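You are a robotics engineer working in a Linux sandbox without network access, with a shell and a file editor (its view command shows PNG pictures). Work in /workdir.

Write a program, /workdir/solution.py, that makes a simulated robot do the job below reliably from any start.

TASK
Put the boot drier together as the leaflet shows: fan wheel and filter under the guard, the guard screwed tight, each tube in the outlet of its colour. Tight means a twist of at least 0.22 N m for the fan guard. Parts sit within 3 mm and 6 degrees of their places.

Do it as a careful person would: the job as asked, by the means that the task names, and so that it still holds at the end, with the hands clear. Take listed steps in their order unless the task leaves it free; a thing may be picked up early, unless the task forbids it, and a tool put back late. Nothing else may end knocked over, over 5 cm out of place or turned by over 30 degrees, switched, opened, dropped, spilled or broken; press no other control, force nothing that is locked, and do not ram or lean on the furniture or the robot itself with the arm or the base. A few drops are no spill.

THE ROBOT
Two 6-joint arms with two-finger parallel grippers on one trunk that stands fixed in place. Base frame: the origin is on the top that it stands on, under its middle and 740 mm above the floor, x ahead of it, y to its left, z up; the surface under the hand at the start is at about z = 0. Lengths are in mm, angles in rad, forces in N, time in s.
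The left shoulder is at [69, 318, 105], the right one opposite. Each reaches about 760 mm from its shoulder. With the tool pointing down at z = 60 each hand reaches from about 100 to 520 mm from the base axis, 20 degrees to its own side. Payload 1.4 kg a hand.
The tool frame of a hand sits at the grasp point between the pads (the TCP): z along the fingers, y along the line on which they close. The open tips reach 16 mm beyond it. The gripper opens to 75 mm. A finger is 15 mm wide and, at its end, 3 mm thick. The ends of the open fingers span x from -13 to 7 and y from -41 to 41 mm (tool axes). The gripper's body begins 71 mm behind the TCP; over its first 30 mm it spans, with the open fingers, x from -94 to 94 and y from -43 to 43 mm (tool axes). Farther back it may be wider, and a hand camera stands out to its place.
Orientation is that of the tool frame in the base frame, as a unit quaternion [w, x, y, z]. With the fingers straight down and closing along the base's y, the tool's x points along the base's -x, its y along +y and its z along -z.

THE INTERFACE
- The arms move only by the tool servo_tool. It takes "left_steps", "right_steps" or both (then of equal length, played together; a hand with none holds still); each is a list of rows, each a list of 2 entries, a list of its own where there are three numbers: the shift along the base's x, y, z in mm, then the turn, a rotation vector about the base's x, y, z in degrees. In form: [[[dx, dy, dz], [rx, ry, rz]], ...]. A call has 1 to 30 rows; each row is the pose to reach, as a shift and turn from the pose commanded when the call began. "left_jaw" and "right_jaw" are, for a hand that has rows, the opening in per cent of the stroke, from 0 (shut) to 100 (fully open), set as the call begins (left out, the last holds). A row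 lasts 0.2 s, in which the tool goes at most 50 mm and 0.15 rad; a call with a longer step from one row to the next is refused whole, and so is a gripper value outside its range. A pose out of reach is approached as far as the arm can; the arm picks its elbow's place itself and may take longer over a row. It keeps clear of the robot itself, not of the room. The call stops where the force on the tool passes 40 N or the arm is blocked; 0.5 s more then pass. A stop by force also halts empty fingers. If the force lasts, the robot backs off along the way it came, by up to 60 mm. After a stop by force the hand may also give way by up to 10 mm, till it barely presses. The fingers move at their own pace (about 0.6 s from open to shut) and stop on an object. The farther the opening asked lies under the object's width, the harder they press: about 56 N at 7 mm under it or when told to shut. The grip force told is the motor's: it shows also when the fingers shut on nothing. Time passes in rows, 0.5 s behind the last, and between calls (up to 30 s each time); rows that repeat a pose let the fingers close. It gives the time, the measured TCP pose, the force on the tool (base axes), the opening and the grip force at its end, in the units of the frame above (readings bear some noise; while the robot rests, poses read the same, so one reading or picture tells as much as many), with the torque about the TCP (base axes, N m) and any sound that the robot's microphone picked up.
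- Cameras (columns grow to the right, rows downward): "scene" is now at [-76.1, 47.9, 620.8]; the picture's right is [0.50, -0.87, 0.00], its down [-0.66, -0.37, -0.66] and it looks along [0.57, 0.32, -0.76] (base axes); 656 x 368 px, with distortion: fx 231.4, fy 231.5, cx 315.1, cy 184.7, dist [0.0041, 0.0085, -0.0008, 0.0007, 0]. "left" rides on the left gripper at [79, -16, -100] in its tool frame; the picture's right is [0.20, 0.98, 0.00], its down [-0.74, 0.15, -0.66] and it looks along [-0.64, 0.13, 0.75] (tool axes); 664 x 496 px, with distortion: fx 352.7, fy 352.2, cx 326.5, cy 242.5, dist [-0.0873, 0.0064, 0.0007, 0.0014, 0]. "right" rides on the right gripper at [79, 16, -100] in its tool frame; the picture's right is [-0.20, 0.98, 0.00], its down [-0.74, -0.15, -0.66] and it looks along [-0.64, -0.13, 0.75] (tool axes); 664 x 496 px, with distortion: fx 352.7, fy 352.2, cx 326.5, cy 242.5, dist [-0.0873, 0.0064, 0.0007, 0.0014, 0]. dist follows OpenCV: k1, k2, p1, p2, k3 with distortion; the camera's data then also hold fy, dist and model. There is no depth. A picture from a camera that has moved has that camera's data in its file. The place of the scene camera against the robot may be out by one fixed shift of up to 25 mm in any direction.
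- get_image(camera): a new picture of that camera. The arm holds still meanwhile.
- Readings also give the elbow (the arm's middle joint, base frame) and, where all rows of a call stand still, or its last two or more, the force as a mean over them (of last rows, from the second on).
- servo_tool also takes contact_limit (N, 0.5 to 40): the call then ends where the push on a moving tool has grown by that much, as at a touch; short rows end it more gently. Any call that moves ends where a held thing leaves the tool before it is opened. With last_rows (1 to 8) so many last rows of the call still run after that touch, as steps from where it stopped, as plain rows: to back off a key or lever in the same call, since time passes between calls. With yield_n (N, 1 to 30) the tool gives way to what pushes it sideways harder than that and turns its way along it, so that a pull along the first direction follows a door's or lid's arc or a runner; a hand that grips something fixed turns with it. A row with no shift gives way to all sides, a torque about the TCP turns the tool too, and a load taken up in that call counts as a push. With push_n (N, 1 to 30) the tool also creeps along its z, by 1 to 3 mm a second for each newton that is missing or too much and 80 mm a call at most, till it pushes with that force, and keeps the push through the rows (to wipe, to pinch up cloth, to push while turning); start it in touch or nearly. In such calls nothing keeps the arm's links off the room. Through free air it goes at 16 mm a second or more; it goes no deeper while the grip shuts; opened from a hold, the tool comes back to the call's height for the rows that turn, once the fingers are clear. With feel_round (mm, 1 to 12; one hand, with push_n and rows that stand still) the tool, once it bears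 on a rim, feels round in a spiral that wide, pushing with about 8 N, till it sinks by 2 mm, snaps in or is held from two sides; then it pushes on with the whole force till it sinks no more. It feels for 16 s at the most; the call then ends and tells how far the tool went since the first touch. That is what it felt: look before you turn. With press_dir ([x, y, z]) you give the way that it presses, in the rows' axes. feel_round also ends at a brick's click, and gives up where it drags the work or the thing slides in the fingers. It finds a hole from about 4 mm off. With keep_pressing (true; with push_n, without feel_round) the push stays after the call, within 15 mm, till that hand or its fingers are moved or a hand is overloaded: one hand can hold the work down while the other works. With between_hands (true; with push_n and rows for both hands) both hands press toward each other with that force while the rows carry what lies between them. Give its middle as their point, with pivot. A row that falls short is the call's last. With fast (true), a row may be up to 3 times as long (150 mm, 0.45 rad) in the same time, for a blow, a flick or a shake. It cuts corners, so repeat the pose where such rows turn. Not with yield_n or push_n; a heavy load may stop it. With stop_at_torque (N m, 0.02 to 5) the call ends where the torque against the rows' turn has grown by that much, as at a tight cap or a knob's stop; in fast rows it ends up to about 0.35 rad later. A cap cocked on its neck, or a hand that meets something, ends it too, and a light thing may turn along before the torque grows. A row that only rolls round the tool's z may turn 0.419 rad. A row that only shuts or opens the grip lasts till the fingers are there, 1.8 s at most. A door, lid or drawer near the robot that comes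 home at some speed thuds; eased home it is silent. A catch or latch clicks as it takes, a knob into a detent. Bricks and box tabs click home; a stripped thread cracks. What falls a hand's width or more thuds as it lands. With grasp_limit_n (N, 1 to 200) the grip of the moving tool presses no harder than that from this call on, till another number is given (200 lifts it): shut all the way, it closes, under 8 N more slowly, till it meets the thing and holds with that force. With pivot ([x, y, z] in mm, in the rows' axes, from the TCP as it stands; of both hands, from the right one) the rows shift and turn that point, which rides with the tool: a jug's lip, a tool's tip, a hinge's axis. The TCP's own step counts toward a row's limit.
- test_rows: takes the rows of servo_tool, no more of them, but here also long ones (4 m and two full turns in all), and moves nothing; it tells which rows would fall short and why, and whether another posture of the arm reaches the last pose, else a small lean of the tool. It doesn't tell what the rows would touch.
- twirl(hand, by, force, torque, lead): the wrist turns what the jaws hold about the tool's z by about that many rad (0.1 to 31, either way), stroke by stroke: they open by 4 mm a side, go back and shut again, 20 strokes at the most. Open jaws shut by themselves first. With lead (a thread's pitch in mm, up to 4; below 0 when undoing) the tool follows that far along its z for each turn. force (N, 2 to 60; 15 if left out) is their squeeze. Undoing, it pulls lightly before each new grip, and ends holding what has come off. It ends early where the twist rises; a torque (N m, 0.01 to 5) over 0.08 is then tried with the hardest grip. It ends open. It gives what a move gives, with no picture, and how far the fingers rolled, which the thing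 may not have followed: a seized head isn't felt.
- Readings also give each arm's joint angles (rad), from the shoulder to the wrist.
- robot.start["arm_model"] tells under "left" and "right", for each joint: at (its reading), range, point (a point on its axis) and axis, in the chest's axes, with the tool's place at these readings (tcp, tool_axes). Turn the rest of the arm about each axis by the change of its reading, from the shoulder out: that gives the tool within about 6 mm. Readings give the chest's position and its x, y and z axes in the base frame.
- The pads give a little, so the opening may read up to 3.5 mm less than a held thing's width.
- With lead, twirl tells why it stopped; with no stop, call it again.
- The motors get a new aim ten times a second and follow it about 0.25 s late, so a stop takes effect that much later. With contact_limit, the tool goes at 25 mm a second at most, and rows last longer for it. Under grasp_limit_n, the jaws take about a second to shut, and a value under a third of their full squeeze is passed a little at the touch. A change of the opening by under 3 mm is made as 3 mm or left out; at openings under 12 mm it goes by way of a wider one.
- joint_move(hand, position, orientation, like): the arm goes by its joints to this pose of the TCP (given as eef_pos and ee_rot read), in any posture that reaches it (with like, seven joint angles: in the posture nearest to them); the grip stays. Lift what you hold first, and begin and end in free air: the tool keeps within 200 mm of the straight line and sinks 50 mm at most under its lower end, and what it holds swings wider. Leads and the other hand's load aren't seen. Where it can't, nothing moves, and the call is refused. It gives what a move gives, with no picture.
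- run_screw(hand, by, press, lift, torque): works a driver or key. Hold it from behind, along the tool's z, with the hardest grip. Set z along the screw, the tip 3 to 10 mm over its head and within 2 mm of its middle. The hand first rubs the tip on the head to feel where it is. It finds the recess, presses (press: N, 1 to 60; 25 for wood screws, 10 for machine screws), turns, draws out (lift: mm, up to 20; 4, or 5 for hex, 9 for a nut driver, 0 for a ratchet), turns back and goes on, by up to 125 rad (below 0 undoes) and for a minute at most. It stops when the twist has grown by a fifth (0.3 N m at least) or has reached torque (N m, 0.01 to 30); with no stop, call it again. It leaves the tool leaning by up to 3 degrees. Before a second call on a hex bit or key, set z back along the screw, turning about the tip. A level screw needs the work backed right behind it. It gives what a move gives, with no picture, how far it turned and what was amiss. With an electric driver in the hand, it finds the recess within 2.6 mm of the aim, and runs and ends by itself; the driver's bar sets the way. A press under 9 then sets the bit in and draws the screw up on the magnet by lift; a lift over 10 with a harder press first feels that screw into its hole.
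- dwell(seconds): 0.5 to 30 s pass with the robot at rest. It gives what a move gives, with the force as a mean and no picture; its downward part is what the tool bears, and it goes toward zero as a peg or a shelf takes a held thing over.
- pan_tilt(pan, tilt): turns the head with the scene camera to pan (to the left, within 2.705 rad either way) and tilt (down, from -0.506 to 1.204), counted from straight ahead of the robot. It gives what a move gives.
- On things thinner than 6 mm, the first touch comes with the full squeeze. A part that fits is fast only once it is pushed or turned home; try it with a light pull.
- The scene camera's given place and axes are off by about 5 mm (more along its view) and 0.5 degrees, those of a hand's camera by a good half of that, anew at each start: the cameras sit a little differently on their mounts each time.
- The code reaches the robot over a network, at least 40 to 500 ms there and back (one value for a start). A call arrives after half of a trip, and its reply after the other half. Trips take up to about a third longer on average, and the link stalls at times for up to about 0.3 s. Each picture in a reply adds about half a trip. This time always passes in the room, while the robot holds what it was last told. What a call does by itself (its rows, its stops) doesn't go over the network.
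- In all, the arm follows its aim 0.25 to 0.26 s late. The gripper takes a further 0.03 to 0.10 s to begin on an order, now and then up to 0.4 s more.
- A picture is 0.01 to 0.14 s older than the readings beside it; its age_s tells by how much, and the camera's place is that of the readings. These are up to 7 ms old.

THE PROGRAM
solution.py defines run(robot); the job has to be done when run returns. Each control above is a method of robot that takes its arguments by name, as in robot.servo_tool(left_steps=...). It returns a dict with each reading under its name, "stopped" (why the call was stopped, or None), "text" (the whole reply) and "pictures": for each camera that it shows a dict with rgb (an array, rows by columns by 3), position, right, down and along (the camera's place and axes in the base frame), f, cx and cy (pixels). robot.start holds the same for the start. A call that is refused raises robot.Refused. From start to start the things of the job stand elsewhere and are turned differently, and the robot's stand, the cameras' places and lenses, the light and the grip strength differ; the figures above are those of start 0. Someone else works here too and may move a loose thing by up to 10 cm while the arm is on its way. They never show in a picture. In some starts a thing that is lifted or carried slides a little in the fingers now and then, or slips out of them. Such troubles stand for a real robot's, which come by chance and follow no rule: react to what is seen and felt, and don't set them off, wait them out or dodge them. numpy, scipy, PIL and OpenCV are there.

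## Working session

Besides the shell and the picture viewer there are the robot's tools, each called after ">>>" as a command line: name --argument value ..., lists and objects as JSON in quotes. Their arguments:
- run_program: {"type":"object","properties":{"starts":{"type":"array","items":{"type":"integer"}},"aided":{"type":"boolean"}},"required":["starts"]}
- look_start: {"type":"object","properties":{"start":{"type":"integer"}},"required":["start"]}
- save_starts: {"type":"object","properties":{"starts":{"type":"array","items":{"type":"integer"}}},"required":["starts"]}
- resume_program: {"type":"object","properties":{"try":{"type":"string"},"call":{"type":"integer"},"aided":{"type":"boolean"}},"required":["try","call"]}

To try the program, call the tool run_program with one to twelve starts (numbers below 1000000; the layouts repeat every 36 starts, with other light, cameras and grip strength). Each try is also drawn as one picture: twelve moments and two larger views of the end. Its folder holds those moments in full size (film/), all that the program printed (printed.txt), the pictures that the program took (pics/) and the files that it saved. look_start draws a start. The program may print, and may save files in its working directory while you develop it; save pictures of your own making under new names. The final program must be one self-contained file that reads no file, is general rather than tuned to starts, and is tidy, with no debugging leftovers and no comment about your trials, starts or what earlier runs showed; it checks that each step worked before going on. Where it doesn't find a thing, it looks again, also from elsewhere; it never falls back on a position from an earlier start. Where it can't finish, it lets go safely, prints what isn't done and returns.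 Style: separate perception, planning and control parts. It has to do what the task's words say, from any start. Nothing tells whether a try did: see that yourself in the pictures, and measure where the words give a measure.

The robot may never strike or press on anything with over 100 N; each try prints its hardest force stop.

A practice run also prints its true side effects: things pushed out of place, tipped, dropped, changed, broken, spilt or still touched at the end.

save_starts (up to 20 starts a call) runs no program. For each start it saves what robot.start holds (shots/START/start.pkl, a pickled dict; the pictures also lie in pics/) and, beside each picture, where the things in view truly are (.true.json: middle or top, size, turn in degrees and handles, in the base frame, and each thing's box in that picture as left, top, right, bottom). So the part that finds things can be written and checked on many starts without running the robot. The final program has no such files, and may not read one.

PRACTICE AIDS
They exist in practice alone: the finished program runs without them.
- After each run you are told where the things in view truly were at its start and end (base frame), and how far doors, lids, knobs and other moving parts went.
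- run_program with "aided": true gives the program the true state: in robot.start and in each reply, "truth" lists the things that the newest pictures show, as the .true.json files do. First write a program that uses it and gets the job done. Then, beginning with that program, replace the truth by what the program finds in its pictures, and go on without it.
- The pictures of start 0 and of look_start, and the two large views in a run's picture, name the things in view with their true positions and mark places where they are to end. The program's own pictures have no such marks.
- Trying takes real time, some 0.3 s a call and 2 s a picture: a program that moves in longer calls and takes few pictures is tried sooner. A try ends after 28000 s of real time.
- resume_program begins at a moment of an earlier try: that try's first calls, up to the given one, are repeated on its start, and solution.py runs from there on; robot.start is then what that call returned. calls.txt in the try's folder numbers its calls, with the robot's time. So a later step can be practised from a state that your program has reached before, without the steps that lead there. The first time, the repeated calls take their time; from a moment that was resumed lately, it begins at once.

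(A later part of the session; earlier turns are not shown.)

View /workdir/runs/037_start1042/film.png

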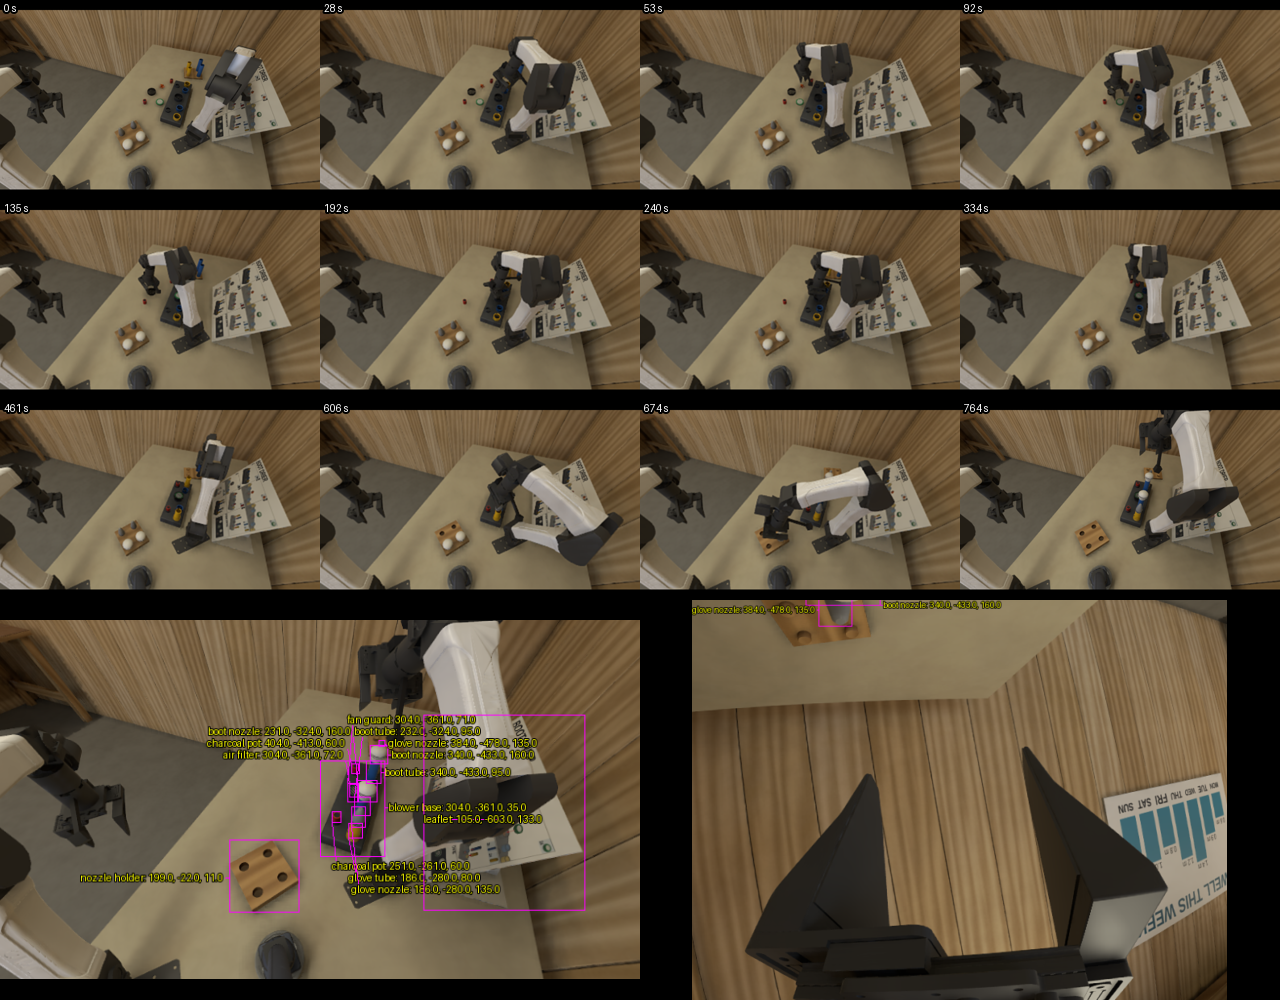

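>>> run_program --starts '[1044,1045,1046,1047,1048,1049,1050,1051,1052,1053,1054,1055]' --aided false

```text
start 1044: the program ran to its end; ended at 703 s after 444 calls; force stops 0; side effects: none; picture: runs/038_start1044/film.png
truly, at the start (base frame, mm): fan wheel middle [381.0, 386.0, 10.0], turned -122.0 degrees; air filter middle [333.0, 331.0, 6.0], turned -120.0 degrees; charcoal pot middle [343.0, 433.0, 15.0], turned -97.0 degrees; charcoal pot middle [234.0, 355.0, 15.0], turned -172.0 degrees; glove tube middle [547.0, 583.0, 45.0], turned -95.0 degrees; glove nozzle middle [265.0, 28.0, 42.0], turned -115.0 degrees; boot tube middle [626.0, 576.0, 60.0], turned -95.0 degrees; boot nozzle middle [337.0, -6.0, 37.0], turned -115.0 degrees; boot tube middle [620.0, 506.0, 60.0], turned -95.0 degrees; boot nozzle middle [307.0, -69.0, 37.0], turned -115.0 degrees; glove tube middle [541.0, 513.0, 45.0], turned -95.0 degrees; glove nozzle middle [235.0, -35.0, 42.0], turned -115.0 degrees; fan guard middle [257.0, 274.0, 10.0], turned -127.0 degrees; nozzle holder middle [286.0, -21.0, 11.0], turned -115.0 degrees; tube board middle [583.0, 544.0, 11.0], turned -95.0 degrees
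truly, at the end (base frame, mm): air filter middle [431.0, 233.0, 72.0], turned -141.0 degrees; charcoal pot middle [484.0, 333.0, 60.0], turned -112.0 degrees; charcoal pot middle [332.0, 181.0, 60.0], turned 147.0 degrees; glove tube middle [350.0, 116.0, 80.0], turned -157.0 degrees; glove nozzle middle [350.0, 116.0, 135.0], turned -95.0 degrees; boot tube middle [395.0, 161.0, 95.0], turned -145.0 degrees; boot nozzle middle [504.0, 270.0, 160.0], turned -55.0 degrees; boot tube middle [504.0, 270.0, 95.0], turned -115.0 degrees; boot nozzle middle [396.0, 160.0, 160.0], turned -85.0 degrees; glove tube middle [548.0, 314.0, 80.0], turned -115.0 degrees; glove nozzle middle [548.0, 314.0, 135.0], turned -46.0 degrees; fan guard middle [431.0, 233.0, 71.0], turned -146.0 degrees; nozzle holder middle [285.0, -20.0, 11.0], turned -115.0 degrees; blower base middle [431.0, 233.0, 35.0], turned -135.0 degrees

start 1045: the program ran to its end; ended at 751 s after 444 calls; force stops 0; side effects: none; picture: runs/038_start1045/film.png
truly, at the start (base frame, mm): fan wheel middle [443.0, 409.0, 10.0], turned -123.0 degrees; air filter middle [339.0, 338.0, 6.0], turned -129.0 degrees; charcoal pot middle [398.0, 440.0, 15.0], turned -135.0 degrees; charcoal pot middle [192.0, 238.0, 15.0], turned -145.0 degrees; glove tube middle [575.0, 586.0, 45.0], turned -131.0 degrees; glove nozzle middle [221.0, 74.0, 42.0], turned -136.0 degrees; boot tube middle [636.0, 534.0, 60.0], turned -131.0 degrees; boot nozzle middle [277.0, 17.0, 37.0], turned -136.0 degrees; boot tube middle [591.0, 481.0, 60.0], turned -131.0 degrees; boot nozzle middle [227.0, -32.0, 37.0], turned -136.0 degrees; glove tube middle [530.0, 533.0, 45.0], turned -131.0 degrees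; glove nozzle middle [171.0, 25.0, 42.0], turned -136.0 degrees; fan guard middle [293.0, 253.0, 10.0], turned -144.0 degrees; leaflet middle [621.0, -17.0, 133.0], turned -137.0 degrees; nozzle holder middle [224.0, 21.0, 11.0], turned -136.0 degrees; tube board middle [583.0, 533.0, 11.0], turned -131.0 degrees
truly, at the end (base frame, mm): air filter middle [432.0, 234.0, 72.0], turned -151.0 degrees; charcoal pot middle [484.0, 333.0, 60.0], turned -150.0 degrees; charcoal pot middle [332.0, 180.0, 60.0], turned -169.0 degrees; glove tube middle [350.0, 117.0, 80.0], turned -170.0 degrees; glove nozzle middle [549.0, 315.0, 135.0], turned -76.0 degrees; boot tube middle [395.0, 161.0, 95.0], turned 175.0 degrees; boot nozzle middle [396.0, 161.0, 160.0], turned -105.0 degrees; boot tube middle [504.0, 270.0, 95.0], turned -154.0 degrees; boot nozzle middle [504.0, 270.0, 160.0], turned -46.0 degrees; glove tube middle [549.0, 314.0, 80.0], turned -156.0 degrees; glove nozzle middle [350.0, 117.0, 135.0], turned -105.0 degrees; fan guard middle [431.0, 233.0, 71.0], turned -124.0 degrees; blower base middle [431.0, 233.0, 35.0], turned -135.0 degrees; leaflet middle [621.0, -17.0, 133.0], turned -137.0 degrees; nozzle holder middle [223.0, 21.0, 11.0], turned -136.0 degrees

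start 1046: the program ran to its end; ended at 747 s after 462 calls; force stops 0; side effects: none; picture: runs/038_start1046/film.png
truly, at the start (base frame, mm): fan wheel middle [426.0, 390.0, 10.0], turned -126.0 degrees; air filter middle [338.0, 345.0, 6.0], turned -143.0 degrees; charcoal pot middle [405.0, 482.0, 15.0], turned -112.0 degrees; charcoal pot middle [212.0, 330.0, 15.0], turned -149.0 degrees; glove tube middle [598.0, 551.0, 45.0], turned -109.0 degrees; glove nozzle middle [155.0, 149.0, 42.0], turned -130.0 degrees; boot tube middle [674.0, 525.0, 60.0], turned -109.0 degrees; boot nozzle middle [217.0, 97.0, 37.0], turned -130.0 degrees; boot tube middle [650.0, 459.0, 60.0], turned -109.0 degrees; boot nozzle middle [172.0, 44.0, 37.0], turned -130.0 degrees; glove tube middle [575.0, 485.0, 45.0], turned -109.0 degrees; glove nozzle middle [110.0, 95.0, 42.0], turned -130.0 degrees; fan guard middle [279.0, 243.0, 10.0], turned -138.0 degrees
truly, at the end (base frame, mm): air filter middle [432.0, 233.0, 72.0], turned -128.0 degrees; charcoal pot middle [484.0, 333.0, 60.0], turned -139.0 degrees; charcoal pot middle [332.0, 180.0, 60.0], turned 156.0 degrees; glove tube middle [350.0, 116.0, 80.0], turned -177.0 degrees; glove nozzle middle [351.0, 116.0, 135.0], turned -125.0 degrees; boot tube middle [395.0, 161.0, 95.0], turned -154.0 degrees; boot nozzle middle [395.0, 160.0, 160.0], turned -105.0 degrees; boot tube middle [504.0, 269.0, 95.0], turned -126.0 degrees; boot nozzle middle [504.0, 270.0, 160.0], turned -45.0 degrees; glove tube middle [549.0, 313.0, 80.0], turned -127.0 degrees; glove nozzle middle [549.0, 313.0, 135.0], turned 5.0 degrees; fan guard middle [431.0, 233.0, 71.0], turned -132.0 degrees; blower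 base middle [431.0, 233.0, 35.0], turned -135.0 degrees; nozzle holder middle [163.0, 96.0, 11.0], turned -130.0 degrees

start 1047: the program ran to its end; ended at 770 s after 445 calls; force stops 0; side effects: none; picture: runs/038_start1047/film.png
truly, at the start (base frame, mm): fan wheel middle [428.0, 429.0, 10.0], turned -139.0 degrees; air filter middle [325.0, 331.0, 6.0], turned -136.0 degrees; charcoal pot middle [490.0, 477.0, 15.0], turned -114.0 degrees; charcoal pot middle [209.0, 134.0, 15.0], turned -129.0 degrees; glove tube middle [623.0, 504.0, 45.0], turned -127.0 degrees; glove nozzle middle [273.0, 66.0, 42.0], turned -128.0 degrees; boot tube middle [687.0, 455.0, 60.0], turned -127.0 degrees; boot nozzle middle [336.0, 16.0, 37.0], turned -128.0 degrees; boot tube middle [645.0, 400.0, 60.0], turned -127.0 degrees; boot nozzle middle [292.0, -39.0, 37.0], turned -128.0 degrees; glove tube middle [581.0, 448.0, 45.0], turned -127.0 degrees; glove nozzle middle [229.0, 11.0, 42.0], turned -128.0 degrees; fan guard middle [265.0, 280.0, 10.0], turned -150.0 degrees; nozzle holder middle [283.0, 13.0, 11.0], turned -128.0 degrees; leaflet middle [605.0, -15.0, 133.0], turned -122.0 degrees
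truly, at the end (base frame, mm): air filter middle [432.0, 233.0, 72.0], turned -150.0 degrees; charcoal pot middle [484.0, 333.0, 60.0], turned -133.0 degrees; charcoal pot middle [332.0, 181.0, 60.0], turned -106.0 degrees; glove tube middle [351.0, 116.0, 80.0], turned 176.0 degrees; glove nozzle middle [549.0, 314.0, 135.0], turned -76.0 degrees; boot tube middle [395.0, 161.0, 95.0], turned -167.0 degrees; boot nozzle middle [395.0, 161.0, 160.0], turned -105.0 degrees; boot tube middle [504.0, 270.0, 95.0], turned -146.0 degrees; boot nozzle middle [504.0, 270.0, 160.0], turned -46.0 degrees; glove tube middle [548.0, 314.0, 80.0], turned -135.0 degrees; glove nozzle middle [350.0, 116.0, 135.0], turned -106.0 degrees; fan guard middle [432.0, 233.0, 71.0], turned -163.0 degrees; blower base middle [432.0, 233.0, 35.0], turned -135.0 degrees; nozzle holder middle [282.0, 14.0, 11.0], turned -128.0 degrees; leaflet middle [605.0, -15.0, 133.0], turned -122.0 degrees

start 1048: the program ran to its end; ended at 692 s after 432 calls; force stops 0; side effects: none; picture: runs/038_start1048/film.png
truly, at the start (base frame, mm): fan wheel middle [234.0, -161.0, 10.0], turned -55.0 degrees; air filter middle [284.0, -245.0, 6.0], turned -67.0 degrees; charcoal pot middle [156.0, -149.0, 15.0], turned -27.0 degrees; charcoal pot middle [310.0, -362.0, 15.0], turned -11.0 degrees; glove tube middle [162.0, 68.0, 45.0], turned -42.0 degrees; glove nozzle middle [633.0, -332.0, 42.0], turned -61.0 degrees; boot tube middle [215.0, 128.0, 60.0], turned -42.0 degrees; boot nozzle middle [704.0, -294.0, 37.0], turned -61.0 degrees; boot tube middle [267.0, 81.0, 60.0], turned -42.0 degrees; boot nozzle middle [737.0, -355.0, 37.0], turned -61.0 degrees;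 glove tube middle [214.0, 22.0, 45.0], turned -42.0 degrees; glove nozzle middle [667.0, -393.0, 42.0], turned -61.0 degrees; fan guard middle [357.0, -294.0, 10.0], turned -50.0 degrees; blower base middle [403.0, -134.0, 35.0], turned -45.0 degrees; tube board middle [215.0, 75.0, 11.0], turned -42.0 degrees; nozzle holder middle [685.0, -344.0, 11.0], turned -61.0 degrees
truly, at the end (base frame, mm): air filter middle [404.0, -134.0, 72.0], turned -66.0 degrees; charcoal pot middle [456.0, -234.0, 60.0], turned -67.0 degrees; charcoal pot middle [303.0, -81.0, 60.0], turned 48.0 degrees; glove tube middle [323.0, -17.0, 80.0], turned -80.0 degrees; glove nozzle middle [323.0, -17.0, 135.0], turned -15.0 degrees; boot tube middle [368.0, -61.0, 95.0], turned -74.0 degrees; boot nozzle middle [368.0, -61.0, 160.0], turned -25.0 degrees; boot tube middle [477.0, -170.0, 95.0], turned -85.0 degrees; boot nozzle middle [477.0, -170.0, 160.0], turned -25.0 degrees; glove tube middle [521.0, -215.0, 80.0], turned -94.0 degrees; glove nozzle middle [521.0, -214.0, 135.0], turned -34.0 degrees; fan guard middle [403.0, -134.0, 71.0], turned -46.0 degrees; tube board middle [215.0, 75.0, 11.0], turned -42.0 degrees; blower base middle [403.0, -134.0, 35.0], turned -45.0 degrees; leaflet middle [557.0, 82.0, 133.0], turned -55.0 degrees

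start 1049: the program ran to its end; ended at 738 s after 452 calls; force stops 0; side effects: none; picture: runs/038_start1049/film.png
truly, at the start (base frame, mm): fan wheel middle [393.0, 391.0, 10.0], turned -141.0 degrees; air filter middle [343.0, 347.0, 6.0], turned -133.0 degrees; charcoal pot middle [489.0, 425.0, 15.0], turned -141.0 degrees; charcoal pot middle [263.0, 197.0, 15.0], turned -126.0 degrees; glove tube middle [633.0, 449.0, 45.0], turned -113.0 degrees; glove nozzle middle [180.0, 72.0, 42.0], turned -144.0 degrees; boot tube middle [707.0, 418.0, 60.0], turned -113.0 degrees; boot nozzle middle [228.0, 8.0, 37.0], turned -144.0 degrees; boot tube middle [679.0, 354.0, 60.0], turned -113.0 degrees; boot nozzle middle [171.0, -34.0, 37.0], turned -144.0 degrees; glove tube middle [606.0, 385.0, 45.0], turned -113.0 degrees; glove nozzle middle [124.0, 31.0, 42.0], turned -144.0 degrees; fan guard middle [261.0, 284.0, 10.0], turned -146.0 degrees; leaflet middle [573.0, 36.0, 133.0], turned -135.0 degrees; nozzle holder middle [176.0, 19.0, 11.0], turned -144.0 degrees
truly, at the end (base frame, mm): air filter middle [432.0, 233.0, 72.0], turned -148.0 degrees; charcoal pot middle [484.0, 333.0, 60.0], turned -160.0 degrees; charcoal pot middle [332.0, 180.0, 60.0], turned -156.0 degrees; glove tube middle [350.0, 117.0, 80.0], turned -169.0 degrees; glove nozzle middle [549.0, 313.0, 135.0], turned -76.0 degrees; boot tube middle [395.0, 161.0, 95.0], turned -135.0 degrees; boot nozzle middle [395.0, 162.0, 160.0], turned -106.0 degrees; boot tube middle [504.0, 270.0, 95.0], turned -105.0 degrees; boot nozzle middle [504.0, 270.0, 160.0], turned -45.0 degrees; glove tube middle [549.0, 314.0, 80.0], turned -117.0 degrees; glove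 nozzle middle [350.0, 117.0, 135.0], turned -105.0 degrees; fan guard middle [431.0, 233.0, 71.0], turned -162.0 degrees; blower base middle [431.0, 233.0, 35.0], turned -135.0 degrees; leaflet middle [573.0, 36.0, 133.0], turned -135.0 degrees; nozzle holder middle [175.0, 20.0, 11.0], turned -144.0 degrees

start 1050: the program ran to its end; ended at 741 s after 427 calls; force stops 0; side effects: none; picture: runs/038_start1050/film.png
truly, at the start (base frame, mm): fan wheel middle [256.0, -225.0, 10.0], turned -57.0 degrees; air filter middle [309.0, -290.0, 6.0], turned -33.0 degrees; charcoal pot middle [222.0, -172.0, 15.0], turned -22.0 degrees; charcoal pot middle [577.0, -358.0, 15.0], turned -24.0 degrees; glove tube middle [108.0, -64.0, 45.0], turned -30.0 degrees; glove nozzle middle [655.0, -423.0, 42.0], turned -22.0 degrees; boot tube middle [148.0, 5.0, 60.0], turned -30.0 degrees; boot nozzle middle [685.0, -349.0, 37.0], turned -22.0 degrees; boot tube middle [209.0, -30.0, 60.0], turned -30.0 degrees; boot nozzle middle [750.0, -375.0, 37.0], turned -22.0 degrees; glove tube middle [169.0, -99.0, 45.0], turned -30.0 degrees; fan guard middle [355.0, -399.0, 10.0], turned -29.0 degrees; blower base middle [403.0, -205.0, 35.0], turned -45.0 degrees; leaflet middle [596.0, -37.0, 133.0], turned -40.0 degrees; nozzle holder middle [702.0, -399.0, 11.0], turned -22.0 degrees; tube board middle [158.0, -47.0, 11.0], turned -30.0 degrees
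truly, at the end (base frame, mm): air filter middle [403.0, -205.0, 72.0], turned -18.0 degrees; charcoal pot middle [303.0, -152.0, 60.0], turned -26.0 degrees; charcoal pot middle [456.0, -304.0, 60.0], turned -18.0 degrees; glove tube middle [323.0, -87.0, 80.0], turned -64.0 degrees; glove nozzle middle [323.0, -87.0, 135.0], turned 25.0 degrees; boot tube middle [476.0, -241.0, 95.0], turned -94.0 degrees; boot nozzle middle [367.0, -132.0, 160.0], turned -5.0 degrees; boot tube middle [367.0, -132.0, 95.0], turned -63.0 degrees; boot nozzle middle [476.0, -241.0, 160.0], turned -14.0 degrees; glove tube middle [521.0, -285.0, 80.0], turned -84.0 degrees; glove nozzle middle [522.0, -285.0, 135.0], turned -4.0 degrees; fan guard middle [403.0, -205.0, 71.0], turned -4.0 degrees; blower base middle [403.0, -205.0, 35.0], turned -45.0 degrees; leaflet middle [596.0, -37.0, 133.0], turned -40.0 degrees; tube board middle [158.0, -48.0, 11.0], turned -30.0 degrees

start 1051: the program ran to its end; ended at 783 s after 440 calls; force stops 0; side effects: none; picture: runs/038_start1051/film.png
truly, at the start (base frame, mm): fan wheel middle [217.0, -98.0, 10.0], turned -38.0 degrees; air filter middle [289.0, -225.0, 6.0], turned -40.0 degrees; charcoal pot middle [194.0, -200.0, 15.0], turned -85.0 degrees; charcoal pot middle [422.0, -293.0, 15.0], turned -19.0 degrees; glove tube middle [96.0, 36.0, 45.0], turned -36.0 degrees; glove nozzle middle [611.0, -403.0, 42.0], turned -7.0 degrees; boot tube middle [143.0, 100.0, 60.0], turned -36.0 degrees; boot nozzle middle [621.0, -323.0, 37.0], turned -7.0 degrees; boot tube middle [200.0, 59.0, 60.0], turned -36.0 degrees; boot nozzle middle [691.0, -332.0, 37.0], turned -7.0 degrees; glove tube middle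 [152.0, -6.0, 45.0], turned -36.0 degrees; glove nozzle middle [681.0, -411.0, 42.0], turned -7.0 degrees; fan guard middle [351.0, -314.0, 10.0], turned -34.0 degrees; blower base middle [403.0, -134.0, 35.0], turned -45.0 degrees; nozzle holder middle [651.0, -367.0, 11.0], turned -7.0 degrees; tube board middle [148.0, 47.0, 11.0], turned -36.0 degrees
truly, at the end (base frame, mm): air filter middle [403.0, -134.0, 72.0], turned -28.0 degrees; charcoal pot middle [456.0, -234.0, 60.0], turned -85.0 degrees; charcoal pot middle [303.0, -82.0, 60.0], turned -6.0 degrees; glove tube middle [322.0, -16.0, 80.0], turned -76.0 degrees; glove nozzle middle [322.0, -17.0, 135.0], turned 45.0 degrees; boot tube middle [368.0, -61.0, 95.0], turned -76.0 degrees; boot nozzle middle [368.0, -61.0, 160.0], turned 35.0 degrees; boot tube middle [476.0, -170.0, 95.0], turned -85.0 degrees; boot nozzle middle [477.0, -170.0, 160.0], turned 15.0 degrees; glove tube middle [520.0, -215.0, 80.0], turned -103.0 degrees; glove nozzle middle [521.0, -215.0, 135.0], turned 16.0 degrees; fan guard middle [403.0, -134.0, 71.0], turned -20.0 degrees; blower base middle [403.0, -134.0, 35.0], turned -45.0 degrees; tube board middle [147.0, 47.0, 11.0], turned -36.0 degrees; leaflet middle [698.0, -4.0, 133.0], turned -39.0 degrees

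start 1052: the program ran to its end; ended at 759 s after 438 calls; force stops 0; side effects: none; picture: runs/038_start1052/film.png
truly, at the start (base frame, mm): fan wheel middle [399.0, 393.0, 10.0], turned -126.0 degrees; air filter middle [345.0, 326.0, 6.0], turned -131.0 degrees; charcoal pot middle [486.0, 465.0, 15.0], turned -138.0 degrees; charcoal pot middle [193.0, 239.0, 15.0], turned -147.0 degrees; glove tube middle [703.0, 441.0, 45.0], turned -113.0 degrees; glove nozzle middle [155.0, 74.0, 42.0], turned -124.0 degrees; boot tube middle [777.0, 410.0, 60.0], turned -113.0 degrees; boot nozzle middle [221.0, 30.0, 37.0], turned -124.0 degrees; boot tube middle [750.0, 345.0, 60.0], turned -113.0 degrees; boot nozzle middle [182.0, -29.0, 37.0], turned -124.0 degrees; glove tube middle [676.0, 376.0, 45.0], turned -113.0 degrees; glove nozzle middle [116.0, 16.0, 42.0], turned -124.0 degrees; fan guard middle [295.0, 257.0, 10.0], turned -131.0 degrees; blower base middle [431.0, 233.0, 35.0], turned -135.0 degrees; leaflet middle [539.0, -65.0, 133.0], turned -149.0 degrees; tube board middle [727.0, 393.0, 11.0], turned -113.0 degrees
truly, at the end (base frame, mm): air filter middle [431.0, 233.0, 72.0], turned -147.0 degrees; charcoal pot middle [484.0, 333.0, 60.0], turned -157.0 degrees; charcoal pot middle [332.0, 180.0, 60.0], turned -170.0 degrees; glove tube middle [351.0, 116.0, 80.0], turned -147.0 degrees; glove nozzle middle [351.0, 116.0, 135.0], turned -85.0 degrees; boot tube middle [395.0, 161.0, 95.0], turned -127.0 degrees; boot nozzle middle [395.0, 161.0, 160.0], turned -85.0 degrees; boot tube middle [505.0, 270.0, 95.0], turned -106.0 degrees; boot nozzle middle [504.0, 270.0, 160.0], turned -46.0 degrees; glove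 tube middle [548.0, 314.0, 80.0], turned -99.0 degrees; glove nozzle middle [548.0, 314.0, 135.0], turned -46.0 degrees; fan guard middle [431.0, 233.0, 71.0], turned -125.0 degrees; leaflet middle [539.0, -65.0, 133.0], turned -149.0 degrees; blower base middle [431.0, 233.0, 35.0], turned -135.0 degrees; nozzle holder middle [169.0, 23.0, 11.0], turned -124.0 degrees

start 1053: the program ran to its end; ended at 879 s after 452 calls; force stops 0; side effects: none; picture: runs/038_start1053/film.png
truly, at the start (base frame, mm): fan wheel middle [398.0, 394.0, 10.0], turned -111.0 degrees; air filter middle [338.0, 335.0, 6.0], turned -112.0 degrees; charcoal pot middle [350.0, 461.0, 15.0], turned -159.0 degrees; charcoal pot middle [272.0, 71.0, 15.0], turned -154.0 degrees; glove tube middle [573.0, 532.0, 45.0], turned -112.0 degrees; glove nozzle middle [128.0, 113.0, 42.0], turned -132.0 degrees; boot tube middle [647.0, 503.0, 60.0], turned -112.0 degrees; boot nozzle middle [187.0, 59.0, 37.0], turned -132.0 degrees; boot tube middle [622.0, 438.0, 60.0], turned -112.0 degrees; boot nozzle middle [140.0, 7.0, 37.0], turned -132.0 degrees; glove tube middle [547.0, 467.0, 45.0], turned -112.0 degrees; glove nozzle middle [81.0, 61.0, 42.0], turned -132.0 degrees; fan guard middle [264.0, 264.0, 10.0], turned -127.0 degrees; leaflet middle [584.0, -34.0, 133.0], turned -141.0 degrees
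truly, at the end (base frame, mm): air filter middle [432.0, 233.0, 72.0], turned -157.0 degrees; charcoal pot middle [331.0, 180.0, 60.0], turned 141.0 degrees; charcoal pot middle [485.0, 333.0, 60.0], turned -108.0 degrees; glove tube middle [351.0, 117.0, 80.0], turned -171.0 degrees; glove nozzle middle [351.0, 117.0, 135.0], turned -95.0 degrees; boot tube middle [395.0, 161.0, 95.0], turned -156.0 degrees; boot nozzle middle [395.0, 161.0, 160.0], turned -85.0 degrees; boot tube middle [504.0, 270.0, 95.0], turned -135.0 degrees; boot nozzle middle [504.0, 270.0, 160.0], turned -45.0 degrees; glove tube middle [549.0, 314.0, 80.0], turned -126.0 degrees; glove nozzle middle [549.0, 314.0, 135.0], turned -45.0 degrees; fan guard middle [431.0, 233.0, 71.0], turned -139.0 degrees; leaflet middle [584.0, -34.0, 133.0], turned -141.0 degrees; blower base middle [431.0, 233.0, 35.0], turned -135.0 degrees; nozzle holder middle [134.0, 60.0, 11.0], turned -132.0 degrees

start 1054: the program ran to its end; ended at 716 s after 438 calls; force stops 0; side effects: none; picture: runs/038_start1054/film.png
truly, at the start (base frame, mm): fan wheel middle [377.0, 414.0, 10.0], turned -155.0 degrees; air filter middle [314.0, 356.0, 6.0], turned -114.0 degrees; charcoal pot middle [455.0, 471.0, 15.0], turned -149.0 degrees; charcoal pot middle [178.0, 234.0, 15.0], turned -169.0 degrees; glove tube middle [635.0, 544.0, 45.0], turned -102.0 degrees; glove nozzle middle [195.0, 110.0, 42.0], turned -145.0 degrees; boot tube middle [713.0, 527.0, 60.0], turned -102.0 degrees; boot nozzle middle [241.0, 45.0, 37.0], turned -145.0 degrees; boot nozzle middle [184.0, 5.0, 37.0], turned -145.0 degrees; glove tube middle [620.0, 475.0, 45.0], turned -102.0 degrees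; glove nozzle middle [138.0, 70.0, 42.0], turned -145.0 degrees; fan guard middle [251.0, 269.0, 10.0], turned -138.0 degrees; blower base middle [431.0, 233.0, 35.0], turned -135.0 degrees; nozzle holder middle [189.0, 57.0, 11.0], turned -145.0 degrees; leaflet middle [640.0, 52.0, 133.0], turned -129.0 degrees; tube board middle [667.0, 501.0, 11.0], turned -102.0 degrees
truly, at the end (base frame, mm): air filter middle [432.0, 233.0, 72.0], turned -144.0 degrees; charcoal pot middle [485.0, 333.0, 60.0], turned -170.0 degrees; charcoal pot middle [332.0, 180.0, 60.0], turned 150.0 degrees; glove tube middle [351.0, 116.0, 80.0], turned -154.0 degrees; glove nozzle middle [352.0, 116.0, 135.0], turned -126.0 degrees; boot tube middle [395.0, 161.0, 95.0], turned -144.0 degrees; boot nozzle middle [504.0, 270.0, 160.0], turned -95.0 degrees; boot tube middle [504.0, 270.0, 95.0], turned -114.0 degrees; boot nozzle middle [396.0, 161.0, 160.0], turned -106.0 degrees; glove tube middle [549.0, 314.0, 80.0], turned -115.0 degrees; glove nozzle middle [549.0, 314.0, 135.0], turned -75.0 degrees; fan guard middle [432.0, 233.0, 71.0], turned -147.0 degrees; blower base middle [432.0, 233.0, 35.0], turned -135.0 degrees; nozzle holder middle [189.0, 58.0, 11.0], turned -145.0 degrees; leaflet middle [640.0, 52.0, 133.0], turned -129.0 degrees

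start 1055: the program ran to its end; ended at 755 s after 433 calls; force stops 0; side effects: none; picture: runs/038_start1055/film.png
truly, at the start (base frame, mm): fan wheel middle [421.0, 422.0, 10.0], turned -131.0 degrees; air filter middle [327.0, 341.0, 6.0], turned -156.0 degrees; charcoal pot middle [578.0, 418.0, 15.0], turned -130.0 degrees; charcoal pot middle [210.0, 151.0, 15.0], turned -157.0 degrees; glove tube middle [720.0, 473.0, 45.0], turned -135.0 degrees; glove nozzle middle [231.0, 59.0, 42.0], turned -121.0 degrees; boot tube middle [776.0, 416.0, 60.0], turned -135.0 degrees; boot nozzle middle [299.0, 18.0, 37.0], turned -121.0 degrees; boot tube middle [726.0, 367.0, 60.0], turned -135.0 degrees; boot nozzle middle [263.0, -42.0, 37.0], turned -121.0 degrees; glove tube middle [670.0, 424.0, 45.0], turned -135.0 degrees; glove nozzle middle [194.0, -1.0, 42.0], turned -121.0 degrees; fan guard middle [263.0, 247.0, 10.0], turned -149.0 degrees; nozzle holder middle [247.0, 8.0, 11.0], turned -121.0 degrees; leaflet middle [656.0, 42.0, 133.0], turned -124.0 degrees
truly, at the end (base frame, mm): air filter middle [432.0, 234.0, 72.0], turned 180.0 degrees; charcoal pot middle [331.0, 180.0, 60.0], turned -165.0 degrees; charcoal pot middle [484.0, 333.0, 60.0], turned -106.0 degrees; glove tube middle [351.0, 116.0, 80.0], turned 177.0 degrees; glove nozzle middle [351.0, 116.0, 135.0], turned -96.0 degrees; boot tube middle [395.0, 161.0, 95.0], turned -134.0 degrees; boot nozzle middle [504.0, 270.0, 160.0], turned -55.0 degrees; boot tube middle [504.0, 270.0, 95.0], turned -123.0 degrees; boot nozzle middle [396.0, 162.0, 160.0], turned -85.0 degrees; glove tube middle [549.0, 314.0, 80.0], turned -144.0 degrees; glove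 nozzle middle [549.0, 314.0, 135.0], turned -46.0 degrees; fan guard middle [431.0, 233.0, 71.0], turned -158.0 degrees; blower base middle [431.0, 233.0, 35.0], turned -135.0 degrees; nozzle holder middle [247.0, 9.0, 11.0], turned -121.0 degrees; leaflet middle [656.0, 42.0, 133.0], turned -124.0 degrees
```

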